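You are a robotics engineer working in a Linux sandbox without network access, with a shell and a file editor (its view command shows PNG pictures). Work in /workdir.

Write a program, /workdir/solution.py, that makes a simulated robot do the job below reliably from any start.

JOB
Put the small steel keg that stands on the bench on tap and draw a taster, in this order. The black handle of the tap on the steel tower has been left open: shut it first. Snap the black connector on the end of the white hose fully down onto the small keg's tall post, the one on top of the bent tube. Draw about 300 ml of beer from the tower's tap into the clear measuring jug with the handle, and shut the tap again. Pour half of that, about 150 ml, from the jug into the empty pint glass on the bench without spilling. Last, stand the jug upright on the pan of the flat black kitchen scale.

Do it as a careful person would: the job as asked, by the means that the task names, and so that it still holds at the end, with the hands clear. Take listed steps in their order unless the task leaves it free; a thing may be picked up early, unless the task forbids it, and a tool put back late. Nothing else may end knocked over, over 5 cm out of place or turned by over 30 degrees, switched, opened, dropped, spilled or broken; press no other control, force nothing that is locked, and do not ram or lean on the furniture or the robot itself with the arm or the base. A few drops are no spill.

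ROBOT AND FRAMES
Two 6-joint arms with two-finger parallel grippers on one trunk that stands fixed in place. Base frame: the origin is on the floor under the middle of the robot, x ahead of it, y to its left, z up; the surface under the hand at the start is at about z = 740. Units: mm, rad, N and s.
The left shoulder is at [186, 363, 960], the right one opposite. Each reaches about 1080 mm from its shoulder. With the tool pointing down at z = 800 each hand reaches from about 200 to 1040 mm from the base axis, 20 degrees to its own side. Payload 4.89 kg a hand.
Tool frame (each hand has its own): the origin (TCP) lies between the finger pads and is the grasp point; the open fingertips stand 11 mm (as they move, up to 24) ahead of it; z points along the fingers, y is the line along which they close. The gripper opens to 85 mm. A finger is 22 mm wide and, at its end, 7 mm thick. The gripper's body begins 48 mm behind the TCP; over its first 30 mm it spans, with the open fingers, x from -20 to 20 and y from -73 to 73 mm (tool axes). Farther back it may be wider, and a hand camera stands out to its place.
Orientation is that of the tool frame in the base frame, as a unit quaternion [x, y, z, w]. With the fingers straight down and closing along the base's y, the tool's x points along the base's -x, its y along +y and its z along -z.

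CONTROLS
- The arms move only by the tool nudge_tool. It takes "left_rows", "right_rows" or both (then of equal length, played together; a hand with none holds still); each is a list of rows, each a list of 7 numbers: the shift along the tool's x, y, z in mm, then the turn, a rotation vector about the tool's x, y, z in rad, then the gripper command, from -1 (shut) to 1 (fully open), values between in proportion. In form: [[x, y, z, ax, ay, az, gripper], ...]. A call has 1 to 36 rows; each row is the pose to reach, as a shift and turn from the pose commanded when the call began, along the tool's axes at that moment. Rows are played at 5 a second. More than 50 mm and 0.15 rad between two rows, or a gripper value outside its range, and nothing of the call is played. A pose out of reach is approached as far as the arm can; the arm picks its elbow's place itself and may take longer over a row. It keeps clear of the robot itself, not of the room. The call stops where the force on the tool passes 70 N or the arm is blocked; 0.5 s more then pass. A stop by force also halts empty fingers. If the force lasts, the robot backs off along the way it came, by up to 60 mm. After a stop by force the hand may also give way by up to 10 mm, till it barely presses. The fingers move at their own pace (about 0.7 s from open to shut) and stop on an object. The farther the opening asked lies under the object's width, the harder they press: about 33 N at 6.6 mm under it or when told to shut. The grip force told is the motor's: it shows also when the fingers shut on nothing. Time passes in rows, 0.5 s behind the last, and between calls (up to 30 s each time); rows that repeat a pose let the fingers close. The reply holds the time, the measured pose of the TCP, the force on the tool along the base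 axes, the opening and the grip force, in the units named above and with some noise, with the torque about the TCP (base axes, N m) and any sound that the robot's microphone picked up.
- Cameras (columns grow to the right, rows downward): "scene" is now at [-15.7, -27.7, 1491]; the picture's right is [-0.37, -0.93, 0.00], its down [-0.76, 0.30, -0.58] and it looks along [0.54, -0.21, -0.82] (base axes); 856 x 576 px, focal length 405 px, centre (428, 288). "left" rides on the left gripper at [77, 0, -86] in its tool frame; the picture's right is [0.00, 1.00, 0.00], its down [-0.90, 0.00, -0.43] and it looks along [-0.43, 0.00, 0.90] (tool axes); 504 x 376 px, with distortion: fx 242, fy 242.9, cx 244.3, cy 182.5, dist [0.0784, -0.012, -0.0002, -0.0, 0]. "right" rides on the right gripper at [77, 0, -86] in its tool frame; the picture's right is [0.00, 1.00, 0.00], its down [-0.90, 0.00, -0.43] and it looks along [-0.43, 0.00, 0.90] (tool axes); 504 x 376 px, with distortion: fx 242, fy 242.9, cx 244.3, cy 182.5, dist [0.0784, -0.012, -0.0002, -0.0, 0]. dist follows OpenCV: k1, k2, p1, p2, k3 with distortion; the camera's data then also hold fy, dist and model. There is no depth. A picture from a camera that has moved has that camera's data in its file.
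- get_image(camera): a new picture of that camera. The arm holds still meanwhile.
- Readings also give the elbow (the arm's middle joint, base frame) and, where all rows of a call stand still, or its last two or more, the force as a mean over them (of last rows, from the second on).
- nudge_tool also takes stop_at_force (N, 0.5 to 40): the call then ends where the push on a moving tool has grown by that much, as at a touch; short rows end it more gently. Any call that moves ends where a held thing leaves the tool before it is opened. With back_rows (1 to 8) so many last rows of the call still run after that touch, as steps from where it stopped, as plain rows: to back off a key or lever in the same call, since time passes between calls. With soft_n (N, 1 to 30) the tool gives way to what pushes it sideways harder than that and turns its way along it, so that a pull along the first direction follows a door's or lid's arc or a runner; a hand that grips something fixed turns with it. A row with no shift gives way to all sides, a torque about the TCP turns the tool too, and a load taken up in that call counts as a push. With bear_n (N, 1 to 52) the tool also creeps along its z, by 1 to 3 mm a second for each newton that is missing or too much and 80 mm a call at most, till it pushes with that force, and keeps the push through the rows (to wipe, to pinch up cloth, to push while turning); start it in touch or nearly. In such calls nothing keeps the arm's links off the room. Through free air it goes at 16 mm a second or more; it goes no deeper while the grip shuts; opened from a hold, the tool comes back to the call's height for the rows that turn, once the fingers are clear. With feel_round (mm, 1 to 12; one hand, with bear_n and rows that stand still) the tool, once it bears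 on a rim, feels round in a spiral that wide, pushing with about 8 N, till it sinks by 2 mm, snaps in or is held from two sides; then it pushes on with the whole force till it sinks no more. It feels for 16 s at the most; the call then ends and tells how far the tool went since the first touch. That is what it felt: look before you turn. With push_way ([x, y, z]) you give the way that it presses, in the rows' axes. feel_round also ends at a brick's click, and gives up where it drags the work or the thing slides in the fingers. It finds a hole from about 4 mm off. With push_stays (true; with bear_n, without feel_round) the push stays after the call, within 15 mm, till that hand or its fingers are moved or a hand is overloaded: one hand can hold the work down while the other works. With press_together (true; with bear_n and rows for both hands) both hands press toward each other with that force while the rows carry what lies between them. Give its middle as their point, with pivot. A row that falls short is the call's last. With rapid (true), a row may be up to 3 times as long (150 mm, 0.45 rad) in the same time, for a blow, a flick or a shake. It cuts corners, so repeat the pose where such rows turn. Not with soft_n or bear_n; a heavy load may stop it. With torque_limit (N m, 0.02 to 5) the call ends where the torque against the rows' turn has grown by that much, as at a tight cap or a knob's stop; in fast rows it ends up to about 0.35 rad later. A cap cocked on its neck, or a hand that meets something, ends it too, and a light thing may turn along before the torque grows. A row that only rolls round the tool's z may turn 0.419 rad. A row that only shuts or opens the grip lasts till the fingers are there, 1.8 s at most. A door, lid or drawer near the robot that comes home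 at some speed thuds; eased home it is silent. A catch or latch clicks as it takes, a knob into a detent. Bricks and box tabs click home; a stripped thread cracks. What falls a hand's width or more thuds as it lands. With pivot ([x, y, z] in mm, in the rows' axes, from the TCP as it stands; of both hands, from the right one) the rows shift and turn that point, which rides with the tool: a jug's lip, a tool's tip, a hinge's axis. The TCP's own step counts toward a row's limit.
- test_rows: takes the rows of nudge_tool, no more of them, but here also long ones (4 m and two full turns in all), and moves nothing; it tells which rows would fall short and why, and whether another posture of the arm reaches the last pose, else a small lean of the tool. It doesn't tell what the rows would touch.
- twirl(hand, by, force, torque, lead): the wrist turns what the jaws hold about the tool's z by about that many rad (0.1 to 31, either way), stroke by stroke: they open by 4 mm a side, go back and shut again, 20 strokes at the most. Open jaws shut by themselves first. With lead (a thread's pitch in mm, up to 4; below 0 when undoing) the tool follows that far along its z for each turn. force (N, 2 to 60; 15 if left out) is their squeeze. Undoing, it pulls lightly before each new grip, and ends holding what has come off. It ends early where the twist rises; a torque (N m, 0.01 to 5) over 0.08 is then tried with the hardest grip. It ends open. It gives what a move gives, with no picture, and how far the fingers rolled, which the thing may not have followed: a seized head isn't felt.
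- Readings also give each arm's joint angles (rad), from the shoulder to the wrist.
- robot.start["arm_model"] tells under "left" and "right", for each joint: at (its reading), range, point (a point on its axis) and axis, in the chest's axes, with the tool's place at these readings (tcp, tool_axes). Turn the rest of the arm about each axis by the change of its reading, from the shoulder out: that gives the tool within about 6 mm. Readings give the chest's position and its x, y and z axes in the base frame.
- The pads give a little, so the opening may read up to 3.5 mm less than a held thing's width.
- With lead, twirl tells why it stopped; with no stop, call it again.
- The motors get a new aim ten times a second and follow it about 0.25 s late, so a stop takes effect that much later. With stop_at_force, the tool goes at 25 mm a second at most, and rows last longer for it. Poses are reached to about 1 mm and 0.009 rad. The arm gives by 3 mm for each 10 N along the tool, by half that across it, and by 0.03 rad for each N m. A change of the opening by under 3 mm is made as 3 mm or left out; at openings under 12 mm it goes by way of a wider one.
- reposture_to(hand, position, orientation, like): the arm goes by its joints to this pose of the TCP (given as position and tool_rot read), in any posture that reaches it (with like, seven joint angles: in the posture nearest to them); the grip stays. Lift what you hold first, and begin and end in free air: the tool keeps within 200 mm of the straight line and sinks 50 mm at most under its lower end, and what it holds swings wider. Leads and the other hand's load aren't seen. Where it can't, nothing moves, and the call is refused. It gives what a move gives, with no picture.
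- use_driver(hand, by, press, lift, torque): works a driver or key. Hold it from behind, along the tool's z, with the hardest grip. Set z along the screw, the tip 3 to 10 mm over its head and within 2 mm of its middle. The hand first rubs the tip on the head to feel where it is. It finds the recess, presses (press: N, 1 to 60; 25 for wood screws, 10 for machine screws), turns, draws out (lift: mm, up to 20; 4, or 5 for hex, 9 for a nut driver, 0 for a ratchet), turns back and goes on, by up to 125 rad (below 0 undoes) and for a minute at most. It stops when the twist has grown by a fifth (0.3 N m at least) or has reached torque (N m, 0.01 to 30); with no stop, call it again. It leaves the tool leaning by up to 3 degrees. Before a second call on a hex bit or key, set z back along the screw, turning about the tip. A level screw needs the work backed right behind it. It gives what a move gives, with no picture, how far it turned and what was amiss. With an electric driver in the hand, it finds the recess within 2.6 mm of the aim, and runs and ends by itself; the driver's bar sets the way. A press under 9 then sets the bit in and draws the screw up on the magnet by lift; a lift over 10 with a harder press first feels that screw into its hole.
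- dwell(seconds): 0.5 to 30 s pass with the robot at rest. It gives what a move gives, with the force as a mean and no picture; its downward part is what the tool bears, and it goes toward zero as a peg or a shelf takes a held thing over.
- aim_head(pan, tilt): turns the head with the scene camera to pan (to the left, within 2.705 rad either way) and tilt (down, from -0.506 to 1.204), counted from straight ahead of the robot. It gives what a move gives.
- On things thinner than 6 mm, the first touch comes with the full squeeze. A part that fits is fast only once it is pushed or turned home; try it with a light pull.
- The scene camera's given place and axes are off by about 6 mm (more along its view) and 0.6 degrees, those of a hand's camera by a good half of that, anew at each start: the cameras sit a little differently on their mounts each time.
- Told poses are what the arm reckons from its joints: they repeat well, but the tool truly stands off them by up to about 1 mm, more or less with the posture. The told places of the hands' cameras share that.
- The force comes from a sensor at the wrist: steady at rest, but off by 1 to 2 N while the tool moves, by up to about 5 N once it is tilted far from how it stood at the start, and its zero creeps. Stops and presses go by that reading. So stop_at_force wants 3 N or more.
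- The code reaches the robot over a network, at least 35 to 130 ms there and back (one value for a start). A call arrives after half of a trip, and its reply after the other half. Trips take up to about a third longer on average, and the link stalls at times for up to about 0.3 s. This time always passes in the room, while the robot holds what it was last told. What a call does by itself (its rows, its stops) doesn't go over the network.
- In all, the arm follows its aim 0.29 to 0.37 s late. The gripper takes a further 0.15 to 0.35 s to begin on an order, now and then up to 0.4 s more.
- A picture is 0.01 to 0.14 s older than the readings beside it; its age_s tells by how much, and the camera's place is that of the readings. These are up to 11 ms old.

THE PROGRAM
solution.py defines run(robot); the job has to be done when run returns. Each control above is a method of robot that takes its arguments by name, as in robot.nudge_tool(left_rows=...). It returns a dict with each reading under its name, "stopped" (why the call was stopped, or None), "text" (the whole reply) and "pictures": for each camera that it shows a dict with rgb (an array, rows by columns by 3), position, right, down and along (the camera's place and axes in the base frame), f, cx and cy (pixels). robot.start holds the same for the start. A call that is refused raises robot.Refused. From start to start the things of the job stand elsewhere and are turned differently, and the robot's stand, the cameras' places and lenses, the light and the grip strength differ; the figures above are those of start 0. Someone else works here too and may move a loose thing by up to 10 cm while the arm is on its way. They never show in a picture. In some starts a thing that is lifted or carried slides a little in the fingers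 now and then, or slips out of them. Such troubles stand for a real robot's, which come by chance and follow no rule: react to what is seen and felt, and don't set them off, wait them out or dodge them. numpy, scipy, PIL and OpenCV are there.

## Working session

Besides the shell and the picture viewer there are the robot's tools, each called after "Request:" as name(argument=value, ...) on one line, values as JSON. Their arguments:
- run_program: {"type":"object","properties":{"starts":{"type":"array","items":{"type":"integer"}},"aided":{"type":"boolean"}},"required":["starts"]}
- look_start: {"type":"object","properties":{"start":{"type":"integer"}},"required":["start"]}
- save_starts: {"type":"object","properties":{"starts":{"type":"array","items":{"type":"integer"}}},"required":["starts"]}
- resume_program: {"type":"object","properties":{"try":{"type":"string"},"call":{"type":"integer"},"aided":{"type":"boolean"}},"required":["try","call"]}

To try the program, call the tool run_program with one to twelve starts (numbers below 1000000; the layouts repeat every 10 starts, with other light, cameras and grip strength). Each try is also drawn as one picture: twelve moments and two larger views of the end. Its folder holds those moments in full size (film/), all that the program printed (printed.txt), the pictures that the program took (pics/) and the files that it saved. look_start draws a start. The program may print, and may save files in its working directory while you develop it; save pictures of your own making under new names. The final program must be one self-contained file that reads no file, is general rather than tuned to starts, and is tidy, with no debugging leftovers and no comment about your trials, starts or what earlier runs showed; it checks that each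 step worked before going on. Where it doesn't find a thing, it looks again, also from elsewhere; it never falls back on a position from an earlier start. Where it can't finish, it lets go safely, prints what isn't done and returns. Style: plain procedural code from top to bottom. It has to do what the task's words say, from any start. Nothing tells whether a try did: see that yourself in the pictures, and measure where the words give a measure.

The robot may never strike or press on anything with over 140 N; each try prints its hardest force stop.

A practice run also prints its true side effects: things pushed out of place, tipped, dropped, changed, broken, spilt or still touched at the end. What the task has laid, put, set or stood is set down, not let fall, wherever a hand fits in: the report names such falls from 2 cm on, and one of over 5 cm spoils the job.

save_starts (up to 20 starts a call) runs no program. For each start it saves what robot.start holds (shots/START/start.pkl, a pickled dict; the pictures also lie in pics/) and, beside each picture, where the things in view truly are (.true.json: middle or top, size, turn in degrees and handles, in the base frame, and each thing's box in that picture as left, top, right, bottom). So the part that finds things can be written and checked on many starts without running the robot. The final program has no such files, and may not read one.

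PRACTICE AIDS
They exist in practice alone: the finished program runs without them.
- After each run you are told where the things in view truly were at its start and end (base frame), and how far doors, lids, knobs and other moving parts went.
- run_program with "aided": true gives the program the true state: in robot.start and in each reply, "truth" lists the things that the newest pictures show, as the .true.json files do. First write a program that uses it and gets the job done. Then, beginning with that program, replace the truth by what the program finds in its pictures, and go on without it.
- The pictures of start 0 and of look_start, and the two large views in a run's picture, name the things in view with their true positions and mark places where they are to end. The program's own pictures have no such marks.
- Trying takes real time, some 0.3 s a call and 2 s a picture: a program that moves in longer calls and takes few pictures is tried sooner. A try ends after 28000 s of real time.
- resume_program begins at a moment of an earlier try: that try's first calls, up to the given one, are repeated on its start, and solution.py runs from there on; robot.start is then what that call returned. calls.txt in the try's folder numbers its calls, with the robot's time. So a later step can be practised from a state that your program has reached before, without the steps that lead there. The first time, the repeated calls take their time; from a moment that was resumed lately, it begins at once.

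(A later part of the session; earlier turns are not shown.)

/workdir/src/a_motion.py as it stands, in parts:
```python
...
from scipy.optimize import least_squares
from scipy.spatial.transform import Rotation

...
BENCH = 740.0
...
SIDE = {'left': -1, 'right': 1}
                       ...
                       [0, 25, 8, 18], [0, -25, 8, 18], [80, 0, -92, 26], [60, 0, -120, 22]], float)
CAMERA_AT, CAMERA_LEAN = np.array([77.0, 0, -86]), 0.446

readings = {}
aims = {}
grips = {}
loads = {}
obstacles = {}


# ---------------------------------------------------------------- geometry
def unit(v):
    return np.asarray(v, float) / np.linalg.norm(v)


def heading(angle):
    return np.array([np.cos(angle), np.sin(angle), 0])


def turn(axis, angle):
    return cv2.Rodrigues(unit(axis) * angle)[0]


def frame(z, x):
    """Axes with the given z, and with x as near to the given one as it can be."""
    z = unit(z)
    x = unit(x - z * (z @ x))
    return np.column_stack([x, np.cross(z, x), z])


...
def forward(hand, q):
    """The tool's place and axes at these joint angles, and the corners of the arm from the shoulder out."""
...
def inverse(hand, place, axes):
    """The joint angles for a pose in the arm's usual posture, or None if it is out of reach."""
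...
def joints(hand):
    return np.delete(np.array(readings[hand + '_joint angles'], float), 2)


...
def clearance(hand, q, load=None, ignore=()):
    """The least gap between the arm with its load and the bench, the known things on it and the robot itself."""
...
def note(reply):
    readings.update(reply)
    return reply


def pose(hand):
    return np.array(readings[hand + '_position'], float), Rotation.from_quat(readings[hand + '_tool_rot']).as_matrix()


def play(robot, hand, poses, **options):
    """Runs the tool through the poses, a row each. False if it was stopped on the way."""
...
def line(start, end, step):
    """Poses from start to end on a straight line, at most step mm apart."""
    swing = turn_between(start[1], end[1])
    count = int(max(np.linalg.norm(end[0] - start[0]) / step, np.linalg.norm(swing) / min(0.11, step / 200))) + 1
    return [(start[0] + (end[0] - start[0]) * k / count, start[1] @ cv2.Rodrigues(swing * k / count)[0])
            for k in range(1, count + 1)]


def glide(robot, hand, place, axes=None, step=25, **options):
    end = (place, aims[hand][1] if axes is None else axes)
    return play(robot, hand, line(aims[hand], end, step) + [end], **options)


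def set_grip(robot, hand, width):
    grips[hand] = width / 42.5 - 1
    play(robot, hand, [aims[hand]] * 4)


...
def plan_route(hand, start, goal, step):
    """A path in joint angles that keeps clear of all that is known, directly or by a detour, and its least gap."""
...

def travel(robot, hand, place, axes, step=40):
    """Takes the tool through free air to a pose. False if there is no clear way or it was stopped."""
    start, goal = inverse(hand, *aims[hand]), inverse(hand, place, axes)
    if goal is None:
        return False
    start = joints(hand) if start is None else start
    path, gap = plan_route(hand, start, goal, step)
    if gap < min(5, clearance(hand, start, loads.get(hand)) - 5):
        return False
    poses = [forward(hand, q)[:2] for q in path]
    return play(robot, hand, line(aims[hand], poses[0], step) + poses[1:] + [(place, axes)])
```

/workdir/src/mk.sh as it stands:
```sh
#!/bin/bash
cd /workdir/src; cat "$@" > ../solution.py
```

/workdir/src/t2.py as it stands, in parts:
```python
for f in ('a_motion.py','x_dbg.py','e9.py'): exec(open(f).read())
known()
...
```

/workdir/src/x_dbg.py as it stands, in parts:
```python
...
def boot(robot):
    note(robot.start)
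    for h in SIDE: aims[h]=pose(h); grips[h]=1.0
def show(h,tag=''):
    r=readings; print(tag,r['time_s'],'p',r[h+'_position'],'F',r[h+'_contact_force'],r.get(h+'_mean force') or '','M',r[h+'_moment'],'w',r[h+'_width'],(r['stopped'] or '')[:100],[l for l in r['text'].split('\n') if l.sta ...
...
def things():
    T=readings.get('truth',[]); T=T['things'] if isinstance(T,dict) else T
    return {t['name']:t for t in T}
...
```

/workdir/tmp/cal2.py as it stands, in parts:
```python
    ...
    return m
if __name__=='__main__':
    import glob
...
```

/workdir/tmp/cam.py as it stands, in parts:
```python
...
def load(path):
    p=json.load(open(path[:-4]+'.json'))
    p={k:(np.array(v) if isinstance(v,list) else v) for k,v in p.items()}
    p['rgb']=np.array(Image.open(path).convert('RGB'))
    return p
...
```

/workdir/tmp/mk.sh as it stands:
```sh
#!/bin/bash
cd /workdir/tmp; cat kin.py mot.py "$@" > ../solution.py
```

```bash
cd /workdir/src; python3 - <<'EOF'
s=open('a_motion.py').read()
i=s.index("def travel(")
s=s[:i]+'''def route_to(hand, place, axes, step):
    """Poses that take the tool through free air to this pose, or None if there is no clear way."""
    start, goal = inverse(hand, *aims[hand]), inverse(hand, place, axes)
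    if goal is None:
        return None
    start = joints(hand) if start is None else start
    path, gap = plan_route(hand, start, goal, step)
    if gap < min(5, clearance(hand, start, loads.get(hand)) - 5):
        return None
    poses = [forward(hand, q)[:2] for q in path]
    return line(aims[hand], poses[0], 48) + poses[1:]


def travel(robot, hand, place, axes, step=42):
    poses = route_to(hand, place, axes, step)
    return poses is not None and play(robot, hand, poses + poses[-1:])


def trim(robot, hand):
    """Takes up what is left between the pose aimed at and the pose reached."""
    wanted, reached = aims[hand], pose(hand)
    aims[hand] = reached
    if np.linalg.norm(wanted[0] - reached[0]) < 15:
        glide(robot, hand, *wanted)


def park(robot, hand):
    return travel(robot, hand, np.array([330.0, -430 * SIDE[hand], 1330]), frame(-Z, -X))


def require(condition, trouble):
    if not condition:
        raise RuntimeError(trouble)


'''
s=s.replace("obstacles = {}\n","obstacles = {}\nfound = {}\n")
s=s.replace('''CAMERA_AT, CAMERA_LEAN = np.array([77.0, 0, -86]), 0.446
''','''CAMERA_AT = np.array([77.0, 0, -86])
CLEAR_VIEW = 0.16

# The things: heights above the bench or their own foot, and sizes
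TAP_HEIGHT, TAP_OPEN, TAP_GRIP, SPOUT_AHEAD, TRAY_HEIGHT = 283.0, 0.56, 78.0, 40.0, 18.0
KEG_RADIUS, KEG_HEIGHT = 113.0, 315.0
PLUG_RADIUS, PLUG_GRIP, PLUG_DEPTH = 12.5, 14.0, 24.0
JUG_HEIGHT, JUG_RADIUS, JUG_LIP, JUG_GRIP = 145.0, 59.0, 71.0, np.array([79.0, 0, 113])
JUG_BALLS = np.array([[*(radius * np.array([np.cos(a), np.sin(a)])), z, 22] for a in np.arange(6) * np.pi / 3
                      for z, radius in ((15, 30), (70, 34), (125, 38))]
                     + [[-58, 0, 135, 14], [95, 0, 35, 16], [95, 0, 80, 16]])
GLASS_HEIGHT, GLASS_RADIUS = 150.0, 42.0
PAN_HEIGHT = 18.0
''')
open('a_motion.py','w').write(s)
EOF
cat > b_look.py <<'EOF'
# ---------------------------------------------------------------- looking

def picture(robot, camera):
    return note(robot.get_image(camera=camera))['pictures'][camera]


def overview(robot, pan=-0.1):
    note(robot.aim_head(pan=pan, tilt=0.95))
    note(robot.dwell(seconds=0.5))
    return picture(robot, 'scene')


def look_at(robot, hand, target, distance, azimuths, elevation):
    """A picture of the target from the first of these directions where the hand has room, or None."""
    for azimuth in azimuths:
        sight = np.cos(elevation) * heading(azimuth) - np.sin(elevation) * Z
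        for roll in (0, 0.8, -0.8, 1.6, -1.6, np.pi):
            axes = frame(sight, -heading(azimuth) - Z) @ turn(Z, roll) @ turn(Y, CLEAR_VIEW)
            place = target - distance * sight - axes @ CAMERA_AT
            if clearance(hand, inverse(hand, place, axes), loads.get(hand)) > 30 and travel(robot, hand, place, axes):
                return picture(robot, hand)
    return None


EOF
cat > c_stub.py <<'EOF'
import pickle
DATA=[]
def keep(tag,pic):
    if pic is None: print('NO VIEW',tag); return
    n=len(DATA); cv2.imwrite('d%03d.png'%n,pic['rgb'][...,::-1])
    DATA.append(dict(tag=tag,pic={k:v for k,v in pic.items() if k!='rgb'},truth=things(),r={k:v for k,v in readings.items() if k not in('pictures','truth','text','arm_model')},found=pickle.loads(pickle.dumps(found))))
    pickle.dump(DATA,open('data.pkl','wb'))
def off():
    if 'off' not in found: found['off']=np.array([*offset(None),0.])
    return found['off']
def offset(robot): return np.array(things()['small keg cap']['centre'][:2])-[508,-45]
def survey(robot):
    off(); keep('overview',overview(robot)); keep('parkL',picture(robot,'left')); keep('parkR',picture(robot,'right')); picture(robot,'scene')
    found['keg']=np.array([508,-45,BENCH])+off(); found['tap']=np.array([820,150,1023.])+off(),np.eye(3)
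    obstacles['keg']=[(*found['keg'][:2],122,0,1065),(*found['keg'][:2],70,0,1220)]
    mark_tap(); jug_truth(); glass_truth()
def jug_truth():
    t=things()['measuring jug']; a=np.radians(t['yaw']); mark_jug(np.array(t['centre'][:2]+[t['foot_top_z'][0]],float)-15.5*heading(a),a)
def glass_truth():
    mark_glass(np.array(things()['pint glass']['centre'][:2]+[890.]))
def find_tap(robot):
    for az in ([-0.6,-0.4],[0.25,0.1]): keep('tap',look_at(robot,'left',found['tap'][0]-20*X-10*Z,270,az,0.75))
    keep('tray',look_at(robot,'left',found['tap'][0]-50*X-250*Z,420,[-0.3,0],1.1))
    return tap_angle(robot)
def tap_angle(robot):
    keep('tapangle',look_at(robot,'left',found['tap'][0]+40*Z,250,[-0.6,-0.4],0.75)); return np.radians(things()['tap handle']['now'])
def find_post(robot):
    u=unit([-0.23,-0.17,0.96]); tip=np.array([483.7,-67.7,1180])+30.8*u+off(); found['post']=tip,u
    obstacles['keg'][1:]=[(*found['keg'][:2],60,0,1115),(*tip[:2],22,0,tip[2])]
    for az in ([2.7,2.6],[1.9,2.0]): keep('postfar',look_at(robot,'right',tip-40*Z,260,az,0.35))
    R=insert_axes()
    for d in ((0,-45,-75),(0,45,-75),(15,0,-35)):
        require(travel(robot,'right',tip+R@d,R),'view'); keep('post',picture(robot,'right'))
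def find_plug(robot):
    keep('plugscene',overview(robot))
    t=things().get('black beer disconnect') or dict(centre=np.array([373,-265,752])+off())
    keep('plug',look_at(robot,'right',np.array(t['centre'],float),240,[0,0.5,-0.5],1.5)); T=things()
    a=np.radians(T['black beer disconnect']['yaw']+90); c=np.array(T['black beer disconnect collar']['centre'],float); c[2]=752.5
    return c+10.5*heading(a),-heading(a)
def check_plug(robot,mouth,up):
    keep('plugnear',picture(robot,'right')); T=things()
    a=np.radians(T['black beer disconnect']['yaw']+90); c=np.array(T['black beer disconnect collar']['centre'],float); c[2]=752.5
    return c+10.5*heading(a),-heading(a)
def plug_in_hand(robot):
    keep('plughand',picture(robot,'right')); p,R=pose('right'); t=things().get('black beer disconnect collar')
    if t is None: return found['plug']
    c=R.T@(np.array(t['centre'])-p); print('plug in hand',c,readings['right_width']); c[1]=0
    return c-10.5*X,X
def plug_seated(robot):
    keep('seated',picture(robot,'right')); t=things().get('black beer disconnect collar'); print('seated',t and np.array(t['centre'])-off()); return True
def find_jug(robot,hand):
    foot,a=found['jug']
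    keep('jug',look_at(robot,hand,foot+JUG_HEIGHT*Z,260,[a+np.pi,a+2.4,a-2.4,0,1,-1],1.25 if foot[2]>750 else 1.45)); jug_truth()
def check_jug(robot,hand):
    keep('jugnear',picture(robot,hand)); jug_truth()
def jug_in_hand(robot,hand):
    keep('jughand',picture(robot,hand)); t=things().get('measuring jug'); p,R=pose(hand); side=found['side']
    if t is None or readings[hand+'_width']<35: return None
    G=frame(-Z,side*Y); c=G@R.T@(np.array(t['centre'])-p)+JUG_GRIP-[15.5,0,72.5]; print('[%.0f: %.0f %.0f %.0f t%d w%.1f]'%(readings['time_s'],*c,t['tilt'],readings[hand+'_width']),end=' ')
    J=turn(Y,-np.radians(2)); return J.T@(JUG_GRIP-[0,0,c[2]+72.5])+72.5*Z,J.T@G
def find_glass(robot):
    keep('glass',look_at(robot,'left',found['glass'],250,[0,0.7,-0.7,1.5,-1.5,3],1.45)); glass_truth()
def check_glass(robot):
    keep('glasshold',picture(robot,'left')); keep('glassscene',picture(robot,'scene'))
    if 'pint glass' in things(): glass_truth()
def find_scale(robot):
    keep('scale',look_at(robot,'right',np.array([358,-470,758.])+off(),380,[0,0.5,-0.5],1.45)); found['pan']=np.array(things()['kitchen scale pan']['top'],float)
def bare_bench(spots):
    s=spots-off(); return (s[:,0]>265)&(s[:,0]<640)&(s[:,1]>-330)&(s[:,1]<530)&~((s[:,0]>440)&(s[:,1]>170))


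EOF
cat > d_steps.py <<'EOF'
# ---------------------------------------------------------------- what is known to be in the way

def mark_tap():
    pivot, axes = found['tap']
    def column(ahead, aside, radius, bottom, top):
        return (*(pivot + axes @ [ahead, aside, 0])[:2], radius, pivot[2] + bottom, pivot[2] + top)

    obstacles['tap'] = [column(75, 0, 45, -300, 40), column(10, 0, 28, -50, 110), column(-25, 0, 32, 20, 105)]
    obstacles['spout'] = [column(-SPOUT_AHEAD + 5, 0, 14, -80, -10)]
    obstacles['back of the bench'] = [column(70, side * aside, 100, -300, 240) for side in (1, -1)
                                      for aside in range(230, 700, 80)]


def mark_jug(foot, angle):
    found['jug'] = foot, angle
    obstacles['jug'] = [(*foot[:2], JUG_RADIUS + 8, 0, foot[2] + JUG_HEIGHT),
                        (*(foot + 85 * heading(angle))[:2], 20, 0, foot[2] + JUG_HEIGHT - 12)]


def mark_glass(rim):
    found['glass'] = rim
    obstacles['glass'] = [(*rim[:2], GLASS_RADIUS + 2, 0, rim[2])]


def force(hand):
    return np.array(readings[hand + '_contact_force'], float)


# ---------------------------------------------------------------- the tap

def tap_pose(angle):
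    pivot, axes = found['tap']
    lever = axes @ turn(-Y, angle)
    return pivot + TAP_GRIP * lever[:, 2], lever @ frame([np.cos(1.0), 0, -np.sin(1.0)], -Z)


def tap_swing(start, end):
    return [tap_pose(angle) for angle in np.linspace(start, end, 7)[1:]]


def take_tap(robot, angle):
    """Grips the handle, and corrects the tap's place by the sideways force that the grip brings."""
    place, axes = tap_pose(angle)
    grips['left'] = 0.3
    require(travel(robot, 'left', place - 75 * axes[:, 2], axes), 'there is no way to the tap')
    trim(robot, 'left')
    require(glide(robot, 'left', place, stop_at_force=12), 'the hand met something before the tap handle')
    free = force('left')
    set_grip(robot, 'left', 0)
    require(12 < readings['left_width'] < 28, 'the fingers missed the tap handle')
    shift = np.clip((force('left') - free) @ axes[:, 1] / 6.7, -5, 5) * axes[:, 1]
    print('tap shift',shift,readings['left_width'])
    found['tap'] = found['tap'][0] + shift, found['tap'][1]
    return free


def leave_tap(robot):
    set_grip(robot, 'left', 55)
    place, axes = aims['left']
    glide(robot, 'left', place - 75 * axes[:, 2])


def shut_tap(robot, angle):
    for _ in range(3):
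        free=take_tap(robot, angle)
        play(robot, 'left', tap_swing(angle, TAP_SHUT) + [tap_pose(TAP_SHUT)])
        print('shut force',force('left')-free)
        leave_tap(robot)
        angle = tap_angle(robot)
        if angle < 0.07:
            return
    raise RuntimeError('the tap does not shut')


def run_tap(robot, seconds):
    take_tap(robot, 0)
    found['tap open'] = True
    play(robot, 'left', tap_swing(0, TAP_OPEN - 0.03))
    opened = readings['time_s']
    while seconds - (readings['time_s'] - opened) > 5.5:
        note(robot.dwell(seconds=min(4.0, seconds - (readings['time_s'] - opened) - 4.0)))
    wait = max(0, round((seconds - (readings['time_s'] - opened)) * 5))
    play(robot, 'left', [aims['left']] * wait + tap_swing(TAP_OPEN - 0.03, TAP_SHUT))
    print('flow time',readings['time_s']-opened)
    leave_tap(robot)
    angle = tap_angle(robot)
    if angle >= 0.07:
        shut_tap(robot, angle)
    found['tap open'] = False


TAP_SHUT = -0.045


# ---------------------------------------------------------------- the connector

def insert_axes():
    """Tool axes at the post: x along it, and z the way that leaves elbow and wrist farthest from stretched."""
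    tip, axis = found['post']
    def ease(axes):
        q = inverse('right', tip + 40 * axis, axes)
        return -1 if q is None else min(np.sin(q[2]), np.sin(q[4]) + 0.2)

    return max((frame(np.cross(np.cross(axis, heading(a)), axis), axis) for a in np.arange(72) * np.pi / 36), key=ease)


def plug_pose(height, aside=(0, 0)):
    """The tool's pose that holds the connector's mouth this far above the post's tip."""
    (tip, axis), (mouth, up) = found['post'], found['plug']
    axes = insert_axes()
    target = tip + height * axis + axes[:, 1:] @ aside
    axes = axes @ frame(X, Y) @ frame(up, Y).T
    return target - axes @ mouth, axes


def take_plug(robot):
    """Picks the connector off the bench by its collar, with the camera toward its top."""
    grips['right'] = 0.1
    mouth, up = find_plug(robot)
    for _ in range(3):
        place, axes = mouth + PLUG_GRIP * up + 14 * Z, frame(-Z, up)
        require(travel(robot, 'right', place + 55 * Z, axes), 'there is no way to the connector')
        trim(robot, 'right')
        before = mouth
        mouth, up = check_plug(robot, mouth, up)
        if np.linalg.norm(mouth - before) < 10:
            break
    place, axes = mouth + PLUG_GRIP * up + 14 * Z, frame(-Z, up)
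    glide(robot, 'right', place + 25 * Z, axes)
    glide(robot, 'right', place + 2 * Z, step=8, stop_at_force=10)
    glide(robot, 'right', place - 10 * Z, step=1, stop_at_force=4)
    show('right','touch')
    glide(robot, 'right', pose('right')[0] + 3 * Z, axes)
    set_grip(robot, 'right', 0)
    show('right','grip')
    found['plug'] = axes.T @ (mouth - pose('right')[0]) * [1, 0, 1], X
    return holds_plug()


def holds_plug():
    return 17 < readings['right_width'] < 30


def bring_plug(robot):
    """Stands the connector up while it is still low over the bench, then lifts it over the post."""
    loads['right'] = np.array([[15.0, 0, 12, 25], [-5, 0, 12, 16]])
    place, axes = aims['right']
    above, upright = plug_pose(45)
    away = unit((place - found['keg']) * [1, 1, 0])
    low = found['keg'] + max(240, (place - found['keg']) @ away) * away + 170 * Z
    return (glide(robot, 'right', place + 35 * Z) and travel(robot, 'right', low, upright)
            and travel(robot, 'right', above, upright) and holds_plug())


def seat_plug(robot):
    """Feels for the post with the connector's mouth and pushes it home. True once the snap is heard."""
    axis = found['post'][1]
    for aside in ((0, 0), (0, 0), (0, 3.5), (0, -3.5), (3, 0), (-3, 0), (0, 6), (0, -6)):
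        found['plug'] = plug_in_hand(robot)
        glide(robot, 'right', *plug_pose(25, aside))
        glide(robot, 'right', *plug_pose(4, aside), step=8)
        trim(robot, 'right')
        way = (aims['right'][1].T @ -axis).tolist()
        play(robot, 'right', [aims['right']] * 10, bear_n=10, feel_round=3, push_way=way)
        show('right','feel'); print('depth',(plug_pose(0)[0] - pose('right')[0]) @ axis)
        for push in (24, 30):
            if 'snap' not in readings['text'] and (plug_pose(0)[0] - pose('right')[0]) @ axis > 4 and holds_plug():
                play(robot, 'right', [aims['right']] * 20, bear_n=push, push_way=way)
                show('right','push'); print('depth',(plug_pose(0)[0] - pose('right')[0]) @ axis)
        if 'snap' in readings['text']:
            return True
        glide(robot, 'right', aims['right'][0] + 45 * axis, step=8)
        if not holds_plug():
            return False
    return False


def connect_keg(robot):
    find_post(robot)
    for _ in range(5):
        require(park(robot, 'right'), 'the right arm cannot get out of the way')
        if take_plug(robot) and bring_plug(robot) and seat_plug(robot):
            break
        show('right','LOST')
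        loads.pop('right', None)
        glide(robot, 'right', aims['right'][0] + 60 * Z)
    else:
        raise RuntimeError('the connector is not on the post')
    loads.pop('right', None)
    set_grip(robot, 'right', 55)
    place, axes = aims['right']
    glide(robot, 'right', place - 70 * axes[:, 2])
    require(plug_seated(robot), 'the connector does not sit on the post')
    tip, axis = found['post']
    obstacles['keg'][2:] = [(*(tip + 20 * axis)[:2], 25, 0, tip[2] + 45), (*(tip - 80 * axes[:, 1])[:2], 55, 0, tip[2] + 30)]
    park(robot, 'right')


# ---------------------------------------------------------------- the jug

def fresh_hold(side):
    """The tool's pose in the jug's frame: one finger inside the rim, the other outside the handle."""
    return JUG_GRIP, frame(-Z, side * Y)


def hold_pose(foot, axes, hold):
    return foot + axes @ hold[0], axes @ hold[1]


def jug_load(hold):
    return np.column_stack([(JUG_BALLS[:, :3] - hold[0]) @ hold[1], JUG_BALLS[:, 3]])


def room_for(hand, jug_poses, hold, ignore=()):
    """The least gap while the hand holds the jug at these poses in turn."""
    path = [inverse(hand, *hold_pose(foot, axes, hold)) for foot, axes in jug_poses]
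    if any(q is None for q in path) or (len(path) > 1 and np.abs(np.diff(path, axis=0)).max() > 0.5):
        return -np.inf
    return min(clearance(hand, q, jug_load(hold), ('jug', *ignore)) for q in path)


def standing(foot, angle):
    return foot, frame(Z, heading(angle))


def take_jug(robot, hand):
    """Grips the jug where it stands and lifts it a little. False if it is not held well."""
    grips[hand] = 0.75
    find_jug(robot, hand)
    for _ in range(3):
        foot, angle = found['jug']
        found['side'] = max((1, -1), key=lambda side: room_for(
            hand, [standing(foot + rise * Z, angle) for rise in (50, 80)], fresh_hold(side), ['spout']))
        place, axes = hold_pose(*standing(foot, angle), fresh_hold(found['side']))
        require(travel(robot, hand, place + 80 * Z + 25 * heading(angle), axes), 'there is no way to the jug')
        trim(robot, hand)
        check_jug(robot, hand)
        if np.linalg.norm(found['jug'][0] - foot) < 15:
            break
    place, axes = hold_pose(*standing(*found['jug']), fresh_hold(found['side']))
    glide(robot, hand, place + 60 * Z, axes)
    if not glide(robot, hand, place, step=15, stop_at_force=8):
        show(hand,'BLOCKED')
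        glide(robot, hand, place + 80 * Z)
        return False
    set_grip(robot, hand, 0)
    if not 42 < readings[hand + '_width'] < 56:
        show(hand,'MISSED')
        set_grip(robot, hand, 75)
        glide(robot, hand, place + 80 * Z)
        return False
    obstacles.pop('jug')
    found['hold'] = fresh_hold(found['side'])
    loads[hand] = jug_load(found['hold'])
    return carry(robot, hand, line(aims[hand], (place + 24 * Z, axes), 10))


def carry(robot, hand, poses):
    """Moves the jug in short legs with a look at it after each. False once it has slid too far or has gone."""
    if poses is None:
        return False
    for leg in np.array_split(np.arange(len(poses)), -(-len(poses) // 12)):
        went = play(robot, hand, [poses[k] for k in leg])
        hold = jug_in_hand(robot, hand)
        if not went: show(hand,'CARRYSTOP')
        if hold is None:
            return False
        found['hold'], loads[hand] = hold, jug_load(hold)
        if not went or hold[0][2] - JUG_GRIP[2] > 12:
            return False
    return True


def lower_jug(robot, hand, foot, angle):
    """Sets the jug down from just above this place, by touch, and takes the hand off it."""
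    place, axes = hold_pose(*standing(foot, angle), found['hold'])
    if glide(robot, hand, place + 8 * Z, axes, step=5, stop_at_force=7):
        glide(robot, hand, place - 12 * Z, step=2, stop_at_force=7)
    show(hand,'set')
    set_grip(robot, hand, 72)
    loads.pop(hand)
    glide(robot, hand, aims[hand][0] + 60 * Z)
    mark_jug(foot, angle)


def free_spots(hands):
    """Places and headings for the jug on bare bench where these hands have room, the nearest first."""
    here = aims[hands[0]][0]
    spots = np.array([[x, y, BENCH] for x in range(200, 900, 25) for y in range(-700, 700, 25)])
    spots = spots[bare_bench(spots)]
    now = aims[hands[0]][1] @ found['hold'][1].T @ X
    for foot in spots[np.argsort(np.linalg.norm(spots - here, axis=1))]:
        for swing in (0, 0.5, -0.5, 1, -1, 1.6, -1.6, 2.3, -2.3):
            angle = np.arctan2(now[1], now[0]) + swing
            raised = [standing(foot + 50 * Z, angle)]
            if room_for(hands[0], raised, found['hold']) > 25 and all(
                    max(room_for(hand, raised, fresh_hold(side)) for side in (1, -1)) > 30 for hand in hands[1:]):
                yield foot, angle
                break


def rest_jug(robot, hand, others=()):
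    """Frees the hand: stands the jug on the nearest free place or, if it has gone, opens and draws back."""
    if hand not in loads:
        return
    for foot, angle in free_spots([hand, *others]):
        if readings[hand + '_width'] < 35:
            break
        if travel(robot, hand, *hold_pose(*standing(foot + 40 * Z, angle), found['hold']), step=35):
            found['hold'] = jug_in_hand(robot, hand) or found['hold']
            lower_jug(robot, hand, foot, angle)
            return
    show(hand,'GONE')
    loads.pop(hand)
    glide(robot, hand, aims[hand][0] + 80 * Z)
    park(robot, hand); keep('overview',overview(robot)); jug_truth()


def under_tap(angle, out):
    """The jug's foot with the spout over its far half, or drawn out from there by its handle."""
    pivot, axes = found['tap']
    return (pivot - SPOUT_AHEAD * axes[:, 0]) * [1, 1, 0] + (22 + out) * heading(angle) + (BENCH + TRAY_HEIGHT) * Z


def jug_to_tray(robot):
    for _ in range(8):
        if take_jug(robot, 'left'):
            angle = max(np.radians(np.arange(100, 230, 10)), key=lambda a: min(
                room_for('left', [standing(under_tap(a, out) + 60 * Z, a) for out in (0, 50, 100)], found['hold'], ['spout', 'tap']),
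                max(room_for('left', [standing(under_tap(a, 0) + 60 * Z, a)], fresh_hold(found['side']), ['spout', 'tap']), 0),
                room_for('left', [standing(under_tap(a, 100) + 60 * Z, a)], found['hold'])))
            print('tray heading',np.degrees(angle))
            def at(out, rise):
                return hold_pose(*standing(under_tap(angle, out) + rise * Z, angle), found['hold'])

            if (carry(robot, 'left', route_to('left', *at(100, 45), 35))
                    and carry(robot, 'left', line(aims['left'], at(75, 22), 25) + line(at(75, 22), at(0, 22), 20))):
                lower_jug(robot, 'left', under_tap(angle, 0), angle)
                glide(robot, 'left', aims['left'][0] + 30 * Z + 30 * heading(angle))
                check_jug(robot, 'left')
                if np.linalg.norm((found['jug'][0] - under_tap(angle, 0))[:2]) < 14:
                    return
        rest_jug(robot, 'left')
    raise RuntimeError('the jug does not stand under the tap')


def pour_pose(angle, tilt):
    """The jug's pose, its handle along angle, tilted by so many degrees with its lip at the glass."""
    axes = frame(Z, heading(angle)) @ turn(Y, -np.radians(tilt))
    back = np.interp(tilt, [0, 30, 52, 60, 90], [80, 48, 14, 12, 10])
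    rise = np.interp(tilt, [0, 30, 52, 62, 90], [55, 52, 36, 28, 24])
    return found['glass'] + back * heading(angle) + rise * Z - axes @ [-JUG_LIP, 0, JUG_HEIGHT], axes


def leave_tray(robot):
    foot, angle = found['jug']
    return foot[2] < BENCH + 5 or carry(robot, 'left', line(aims['left'], (aims['left'][0] + 95 * heading(angle), aims['left'][1]), 20))


def pour_half(robot):
    find_glass(robot)
    for _ in range(8):
        if take_jug(robot, 'left') and leave_tray(robot):
            rooms = {a: room_for('left', [pour_pose(a, tilt) for tilt in range(0, 85, 6)], found['hold'], ['glass'])
                     for a in np.arange(24) * np.pi / 12}
            now = found['jug'][1]
            angle = max(rooms, key=lambda a: min(rooms[a], 45) + 3 * np.cos(a - now))
            print('pour heading',np.degrees(angle),rooms[angle])
            if carry(robot, 'left', route_to('left', *hold_pose(*pour_pose(angle, 0), found['hold']), 35)):
                check_glass(robot)
                if carry(robot, 'left', [hold_pose(*pour_pose(angle, tilt), found['hold']) for tilt in range(0, 51, 5)]):
                    pour(robot, angle)
                    return
                play(robot, 'left', [hold_pose(*pour_pose(angle, tilt), found['hold']) for tilt in range(50, -1, -5)])
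        rest_jug(robot, 'left')
    raise RuntimeError('nothing is poured')


def jug_to_scale(robot):
    rest_jug(robot, 'left', ['right'])
    park(robot, 'left')
    find_scale(robot)
    for _ in range(8):
        if take_jug(robot, 'right'):
            pan, now = found['pan'], found['jug'][1]
            angle = max(np.arange(24) * np.pi / 12, key=lambda a: 3 * np.cos(a - now) + min(
                40, room_for('right', [standing(pan + 50 * Z, a)], found['hold'])))
            if carry(robot, 'right', route_to('right', *hold_pose(*standing(pan + 45 * Z, angle), found['hold']), 35)):
                lower_jug(robot, 'right', pan, angle)
                find_jug(robot, 'right')
                if np.linalg.norm((found['jug'][0] - pan)[:2]) < 20:
                    return
        rest_jug(robot, 'right')
    raise RuntimeError('the jug is not on the scale')


EOF
cat > e11.py <<'EOF'
def pour(robot,angle):
    def at(t): return hold_pose(*pour_pose(angle,t),found['hold'])
    def F(n):
        out=[readings['left_contact_force'][2]]
        for k in range(n): note(robot.dwell(seconds=0.5)); out.append(readings['left_mean force'][2])
        return np.array(out)
    play(robot,'left',[at(53),at(56),at(56)]); print('\n56',F(2))
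    for t in range(58,76,2):
        play(robot,'left',[at(t)]); print(t,readings['time_s'],F(4))
    jug_in_hand(robot,'left'); keep('pourscene',picture(robot,'scene'))
    play(robot,'left',[at(t) for t in range(70,-1,-5)]); found['hold']=jug_in_hand(robot,'left')
def run(robot):
    boot(robot); off()
    try:
        require(park(robot,'left') and park(robot,'right'),'park'); survey(robot)
        shut_tap(robot,find_tap(robot)); park(robot,'left')
        connect_keg(robot); keep('overview',overview(robot))
        jug_to_tray(robot); run_tap(robot,7.0)
        keep('level',look_at(robot,'left',found['jug'][0]+45*Z,330,[-0.7,-0.4,-1,0],0.75))
        pour_half(robot); jug_to_scale(robot); keep('display',look_at(robot,'right',found['pan']-90*X,300,[0,0.5,-0.5],1.5)); park(robot,'right'); keep('overview',overview(robot))
    except RuntimeError as e: print('FAILED',e); show('left'); show('right')
EOF
./mk.sh a_motion.py x_dbg.py b_look.py c_stub.py d_steps.py e11.py; python3 -m pyflakes ../solution.py 2>/dev/null | head; python3 -c "exec(open('../solution.py').read())"
```

```text
(no output)
```

```bash
cd /workdir/src; cat > mock.py <<'EOF'
import sys,pickle,json,time,io,contextlib
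import numpy as np
def trial(k,seed=None,files='a_motion.py x_dbg.py b_look.py c_stub.py d_steps.py e11.py'):
    G={}; exec(compile(''.join(open(f).read() for f in files.split()),'sol','exec'),G); G['keep']=lambda tag,pic: pic is None and print('NOVIEW',tag)
    s=pickle.load(open(f'../shots/{k}/start.pkl','rb')); T={t['name']:t for t in json.load(open(f'../shots/{k}/pics/000_scene.true.json'))['things']}
    Ro=G['Rotation']; H=G['heading']; Z=G['Z']; off=np.array(T['small keg cap']['centre'][:2]+[0])-[508,-45,0]
    a=np.radians(T['measuring jug']['yaw']); foot=np.array(T['measuring jug']['centre'][:2]+[740.])-15.5*H(a); gl=np.array(T['pint glass']['centre'],float)
    if seed is not None:
        rng=np.random.default_rng(seed)
        while True:
            f2=foot+rng.uniform(0,100)*H(rng.uniform(0,7)); g2=gl+rng.uniform(0,100)*H(rng.uniform(0,7)); a2=a+rng.uniform(-.5,.5)
            ok=lambda p,r: p[0]-off[0]>195+r and p[1]-off[1]<600-r and np.hypot(*(p-off-[508,-45,0])[:2])>120+r+15 and not(p[0]-off[0]>698-r and abs(p[1]-off[1]-150)<83+r) and p[0]-off[0]<740-r
            if ok(f2,55) and ok(f2+80*H(a2),20) and ok(g2,40) and np.hypot(*(f2-g2)[:2])>120 and np.hypot(*(f2+80*H(a2)-g2)[:2])>80: foot,gl,a=f2,g2,a2; break
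    class R:
        class Refused(Exception): pass
        def __init__(m):
            m.P={h:(np.array(s[h+'_position']),Ro.from_quat(s[h+'_tool_rot']).as_matrix()) for h in('left','right')}; m.q={h:np.delete(s[h+'_joint angles'],2) for h in m.P}
            m.w={'left':85,'right':85}; m.t=0; m.jug=(foot,G['frame'](Z,H(a))); m.h=None; m.tap=32; m.n=0; m.start=m.rep(); m.gap=99; m.pics=0
        def rep(m,text=''):
            f,J=m.jug; r=dict(stopped=None,text=text,time_s=m.t,pictures={c:{} for c in('left','right','scene')})
            for h in m.P: r.update({h+'_position':m.P[h][0],h+'_tool_rot':Ro.from_matrix(m.P[h][1]).as_quat(),h+'_joint angles':np.insert(m.q[h],2,0),h+'_width':m.w[h],h+'_contact_force':[0,0,0],h+'_moment':[0,0,0],h+'_mean force':[0,0,0]})
            z=740 if f[2]<745 else 758
            r['truth']=[T['small keg cap'],dict(name='kitchen scale pan',top=list(off+[358,-470,758])),dict(name='pint glass',centre=list(gl)),dict(name='tap handle',now=m.tap),dict(name='measuring jug',centre=list(f+J@[15.5,0,72.5]),yaw=np.degrees(np.arctan2(J[1,0],J[0,0])),tilt=0,foot_top_z=[z,0])]
            if m.w['right']>30: r['truth']+=[dict(name='black beer disconnect',centre=list(off+[373,-265,752]),yaw=-90),dict(name='black beer disconnect collar',centre=list(off+[391,-251,753]))]
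            return r
        def nudge_tool(m,left_rows=None,right_rows=None,**kw):
            h='left' if left_rows else 'right'; rows=np.array(left_rows or right_rows); p0,R0=m.P[h]; assert len(rows)<=36
            d=np.diff(np.vstack([np.zeros(7),rows]),axis=0); assert np.linalg.norm(d[:,:3],axis=1).max()<50 and np.linalg.norm(d[:,3:6],axis=1).max()<0.15,d
            for r in rows:
                m.P[h]=p,Rr=p0+R0@r[:3],R0@Ro.from_rotvec(r[3:6]).as_matrix(); q=G['inverse'](h,p,Rr)
                if q is None or np.abs(q-m.q[h]).max()>0.45: print('!!IK',h,p.round(),q,m.q[h])
                if q is not None:
                    m.q[h]=q
                    if 'glass' in G['obstacles']:
                        keepo=[n for n in G['obstacles'] if n!='glass']; old=G['BENCH']; G['BENCH']=0; c=G['clearance'](h,q,G['loads'].get(h),keepo); G['BENCH']=old
                        if c<m.gap: m.gap=c; m.where=(h,p.round(),Rr[:,2].round(1))
                if m.h==h:
                    m.jug=(p+Rr@m.rel[0],Rr@m.rel[1])
            g=rows[-1,6]; p,Rr=m.P[h]
            if g>-1:
                m.w[h]=(g+1)*42.5
                if m.h==h: m.h=None; z=758 if m.jug[0][2]>740 else 740; m.jug=(np.array([*m.jug[0][:2],z]),G['frame'](Z,m.jug[1][:,0]))
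            elif m.w[h]>40 and m.h!=h:
                if np.linalg.norm(p-m.jug[0]-m.jug[1]@[79,0,113])<10: m.h=h; m.rel=(Rr.T@(m.jug[0]-p),Rr.T@m.jug[1]); m.w[h]=49
                elif h=='left': m.w[h]=19; m.tap=0
                else: m.w[h]=26
            m.t+=len(rows)*.2+.6; m.n+=1
            return m.rep('snap' if 'bear_n' in kw else '')
        def dwell(m,seconds): m.t+=seconds+.1; return m.rep()
        def get_image(m,camera): m.pics+=1; return m.rep()
        def aim_head(m,**k): return m.rep()
    r=R(); G['show']=lambda *a: None; buf=io.StringIO(); t=time.time()
    with contextlib.redirect_stdout(buf):
        try: G['run'](r)
        except Exception as e:
            import traceback; print('CRASH',traceback.format_exc()[-700:])
    import re
    L=[re.sub(r'\[\d+:.*?\] ','',l) for l in buf.getvalue().split('\n')]
    print(k,seed,'t%.0f calls%d pics%d cpu%.0f gap%.0f'%(r.t,r.n,r.pics,time.time()-t,r.gap),r.where,' | '.join(l[:150] for l in L if l.strip() and not re.match(r'\s*(\d+ |tap sh|shut f|depth|flow|seated|plug in)',l)))
if __name__=='__main__':
    for k in eval(sys.argv[1]):
        for seed in eval(sys.argv[2]) if len(sys.argv)>2 else [None]: trial(k,seed)
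EOF
python3 mock.py 'range(10)'
```

```text
0 None t60 calls23 pics13 cpu1 gap94 ('left', array([ 330.,  430., 1330.]), array([ 0., -0., -1.])) FAILED view
1 None t62 calls23 pics13 cpu1 gap94 ('left', array([ 330.,  430., 1330.]), array([ 0., -0., -1.])) FAILED view
2 None t61 calls23 pics13 cpu1 gap94 ('left', array([ 330.,  430., 1330.]), array([ 0., -0., -1.])) FAILED view
3 None t50 calls19 pics12 cpu1 gap94 ('left', array([ 330.,  430., 1330.]), array([-0.,  0., -1.])) NOVIEW postfar | FAILED view
4 None t63 calls23 pics13 cpu1 gap85 ('right', array([ 404.,  -64., 1185.]), array([0.5, 0.9, 0.3])) FAILED view
5 None t49 calls19 pics12 cpu1 gap94 ('left', array([ 330.,  430., 1330.]), array([ 0.,  0., -1.])) NOVIEW postfar | FAILED view
6 None t61 calls23 pics13 cpu1 gap94 ('left', array([ 330.,  430., 1330.]), array([ 0., -0., -1.])) FAILED view
7 None t50 calls19 pics12 cpu1 gap83 ('right', array([ 447., -100., 1186.]), array([0.6, 0.7, 0.3])) NOVIEW postfar | FAILED view
8 None t49 calls19 pics12 cpu1 gap83 ('right', array([ 447., -100., 1186.]), array([0.6, 0.7, 0.3])) NOVIEW postfar | FAILED view
9 None t61 calls23 pics13 cpu1 gap94 ('left', array([ 330.,  430., 1330.]), array([ 0., -0., -1.])) FAILED view
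```

```bash
cd /workdir/src; cat > t3.py <<'EOF'
for f in 'a_motion.py x_dbg.py b_look.py c_stub.py d_steps.py'.split(): exec(open(f).read())
readings['left_joint angles']=np.insert(inverse('left',np.array([330.,430,1330]),frame(-Z,-X)),2,0)
u=unit([-0.23,-0.17,0.96])
for o in ([0,0,0],[100,-50,0],[50,50,0]):
  tip=np.array([483.7,-67.7,1180])+30.8*u+o; k=np.array([508,-45,0])+o
  obstacles['keg']=[(*k[:2],122,0,1065),(*k[:2],60,0,1115),(*tip[:2],22,0,tip[2])]
  for a in range(90,180,10):
    R=frame(np.cross(np.cross(u,heading(np.radians(a))),u),u)
    print(a,end=' ')
    for d in ((60,0,-10),(0,-45,-75),(0,45,-75),(15,0,-35)):
        q=inverse('right',tip+R@d,R); print(None if q is None else (q[[2,3,4,5]],round(clearance('right',q))),end=' ')
    print()
EOF
python3 t3.py | sed 's/array//g'
```

```text
90 (([ 1.57, -0.62,  0.22, -1.06]), 36) (([ 1.84, -0.12,  0.35, -0.72]), 28) (([ 1.54, -0.3 ,  0.3 , -0.81]), 30) (([ 1.64, -0.42,  0.25, -0.95]), 0) 
100 (([ 1.47, -0.28,  0.32, -0.64]), 36) (([ 1.71,  0.04,  0.46, -0.51]), 29) (([ 1.39, -0.12,  0.39, -0.56]), 30) (([ 1.53, -0.14,  0.35, -0.6 ]), 0) 
110 (([ 1.36, -0.12,  0.44, -0.45]), 36) (([ 1.57,  0.11,  0.58, -0.4 ]), 29) (([ 1.23, -0.05,  0.49, -0.42]), 30) (([ 1.41, -0.01,  0.47, -0.43]), 0) 
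120 (([ 1.24, -0.05,  0.56, -0.34]), 36) (([ 1.41,  0.14,  0.69, -0.33]), 29) (([ 1.05, -0.03,  0.6 , -0.33]), 30) (([ 1.27,  0.04,  0.58, -0.33]), 0) 
130 (([ 1.1 , -0.03,  0.68, -0.27]), 36) (([ 1.23,  0.13,  0.79, -0.27]), 30) (([ 0.84, -0.05,  0.7 , -0.27]), 30) (([ 1.12,  0.05,  0.7 , -0.27]), 1) 
140 (([ 0.94, -0.04,  0.79, -0.22]), 36) (([ 1.04,  0.1 ,  0.9 , -0.23]), 30) (([ 0.59, -0.12,  0.8 , -0.22]), 30) (([ 0.95,  0.03,  0.81, -0.22]), 1) 
150 (([ 0.77, -0.07,  0.91, -0.18]), 36) (([ 0.81,  0.04,  1.01, -0.2 ]), 30) None (([ 0.75, -0.01,  0.92, -0.18]), 1) 
160 (([ 0.56, -0.13,  1.02, -0.15]), 37) (([ 0.54, -0.06,  1.11, -0.17]), 30) None (([ 0.52, -0.09,  1.03, -0.15]), 2) 
170 (([ 0.28, -0.23,  1.14, -0.13]), 37) None None None 
90 (([ 1.28, -0.52,  0.28, -0.86]), 36) (([ 1.56, -0.13,  0.39, -0.66]), 28) (([ 1.2 , -0.34,  0.34, -0.72]), 30) (([ 1.35, -0.37,  0.31, -0.8 ]), 0) 
100 (([ 1.17, -0.29,  0.39, -0.57]), 36) (([ 1.41, -0.01,  0.51, -0.49]), 29) (([ 1.02, -0.22,  0.45, -0.53]), 30) (([ 1.22, -0.18,  0.42, -0.55]), 0) 
110 (([ 1.03, -0.19,  0.51, -0.42]), 36) (([ 1.24,  0.03,  0.63, -0.39]), 29) (([ 0.8 , -0.2 ,  0.55, -0.41]), 30) (([ 1.07, -0.1 ,  0.54, -0.41]), 0) 
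120 (([ 0.86, -0.17,  0.64, -0.33]), 36) (([ 1.03,  0.02,  0.74, -0.32]), 29) (([ 0.5 , -0.25,  0.66, -0.33]), 30) (([ 0.88, -0.09,  0.65, -0.33]), 0) 
130 (([ 0.66, -0.19,  0.76, -0.27]), 36) (([ 0.8 , -0.03,  0.85, -0.27]), 30) None (([ 0.66, -0.13,  0.77, -0.27]), 1) 
140 (([ 0.38, -0.27,  0.87, -0.23]), 36) (([ 0.48, -0.14,  0.96, -0.24]), 30) None (([ 0.33, -0.24,  0.89, -0.23]), 1) 
150 None None None None 
160 None None None None 
170 None None None None 
90 None (([ 1.64, -0.44,  0.23, -1.05]), 28) (([ 1.31, -0.64,  0.21, -1.12]), 30) None 
100 (([ 1.23, -0.5 ,  0.23, -0.83]), 36) (([ 1.53, -0.09,  0.34, -0.62]), 29) (([ 1.16, -0.3 ,  0.3 , -0.68]), 30) (([ 1.31, -0.34,  0.26, -0.76]), 0) 
110 (([ 1.13, -0.23,  0.35, -0.5 ]), 36) (([ 1.38,  0.03,  0.46, -0.44]), 29) (([ 0.98, -0.17,  0.41, -0.46]), 30) (([ 1.19, -0.12,  0.37, -0.48]), 0) 
120 (([ 1.  , -0.14,  0.47, -0.35]), 36) (([ 1.2 ,  0.07,  0.59, -0.33]), 29) (([ 0.75, -0.15,  0.52, -0.34]), 30) (([ 1.03, -0.05,  0.5 , -0.34]), 0) 
130 (([ 0.82, -0.12,  0.6 , -0.26]), 36) (([ 0.99,  0.05,  0.71, -0.27]), 30) (([ 0.42, -0.23,  0.63, -0.27]), 30) (([ 0.84, -0.05,  0.62, -0.27]), 1) 
140 (([ 0.6 , -0.16,  0.72, -0.21]), 36) (([ 0.74, -0.02,  0.82, -0.22]), 30) None (([ 0.59, -0.11,  0.74, -0.21]), 1) 
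150 None (([ 0.36, -0.16,  0.94, -0.19]), 30) None None 
160 None None None None 
170 None None None None 
```

```bash
cd /workdir/src; python3 - <<'EOF'
s=open('d_steps.py').read()
s=s.replace('''        q = inverse('right', tip + 40 * axis, axes)
        return -1 if q is None else min(np.sin(q[2]), np.sin(q[4]) + 0.2)

    return max((frame(np.cross(np.cross(axis, heading(a)), axis), axis) for a in np.arange(72) * np.pi / 36), key=ease)''','''        q = inverse('right', tip + 60 * axis, axes)
        return -1 if q is None else min(q[2], 1.5 * q[4])

    return max((frame(np.cross(np.cross(axis, heading(a)), axis), axis) for a in np.radians(np.arange(100, 180, 5))),
               key=ease)''')
open('d_steps.py','w').write(s)
s=open('c_stub.py').read()
s=s.replace('''    for d in ((0,-45,-75),(0,45,-75),(15,0,-35)):
        require(travel(robot,'right',tip+R@d,R),'view'); keep('post',picture(robot,'right'))''','''    for d in ((0,-55,-80),(0,30,-80)):
        require(travel(robot,'right',tip+R@d,R),'view'); keep('post',picture(robot,'right'))
    glide(robot,'right',tip+R@[10,0,-45]); keep('post',picture(robot,'right')); glide(robot,'right',tip+R@[0,0,-90])''').replace("([2.7,2.6],[1.9,2.0])","([1.0,1.2,0.8],[1.9,2.0,1.8])").replace("tip-40*Z,260,az,0.35","tip-30*Z,250,az,0.45")
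open('c_stub.py','w').write(s)
EOF
python3 mock.py 'range(10)'
```

```text
0 None t369 calls159 pics69 cpu21 gap21 ('left', array([ 514.,  257., 1035.]), array([-0.4,  0.8, -0.5])) tray heading 130.0 | pour heading 119.99999999999999 -7.316380460630736
1 None t344 calls146 pics65 cpu16 gap21 ('left', array([ 357.,  421., 1035.]), array([-0.6, -0.6, -0.5])) tray heading 160.0 | pour heading 224.99999999999997 52.999999999999886
2 None t313 calls132 pics59 cpu14 gap21 ('left', array([ 543.,  247., 1035.]), array([-0.6,  0.6, -0.5])) tray heading 119.99999999999999 | pour heading 135.0 9.108527405664717
3 None t312 calls132 pics57 cpu10 gap15 ('left', array([ 709.,  298., 1010.]), array([ 0., -0., -1.])) tray heading 119.99999999999999 | pour heading 90.0 -20.309843368518845
4 None t310 calls130 pics58 cpu12 gap17 ('left', array([364., 353., 838.]), array([ 0.,  0., -1.])) tray heading 160.0 | pour heading 14.999999999999998 46.19353507112234 | NOVIEW jug
5 None t302 calls123 pics57 cpu12 gap11 ('left', array([750., 285., 990.]), array([-0., -0., -1.])) tray heading 150.0 | pour heading 29.999999999999996 -1.3414809517468456
6 None t328 calls137 pics62 cpu14 gap21 ('left', array([ 539.,  250., 1035.]), array([-0.6,  0.6, -0.5])) tray heading 119.99999999999999 | pour heading 135.0 9.903311371585595
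7 None t298 calls126 pics57 cpu9 gap13 ('left', array([ 478.,  363., 1022.]), array([ 0., -0., -1.])) tray heading 160.0 | pour heading 150.0 36.190995781437735
8 None t383 calls162 pics67 cpu21 gap21 ('left', array([ 651.,  488., 1035.]), array([-0.2,  0.8, -0.5])) tray heading 170.0 | pour heading 105.0 19.213476279382277
9 None t358 calls155 pics66 cpu19 gap21 ('left', array([ 360.,  384., 1035.]), array([-0.6, -0.6, -0.5])) tray heading 160.0 | pour heading 224.99999999999997 52.99999999999977
```

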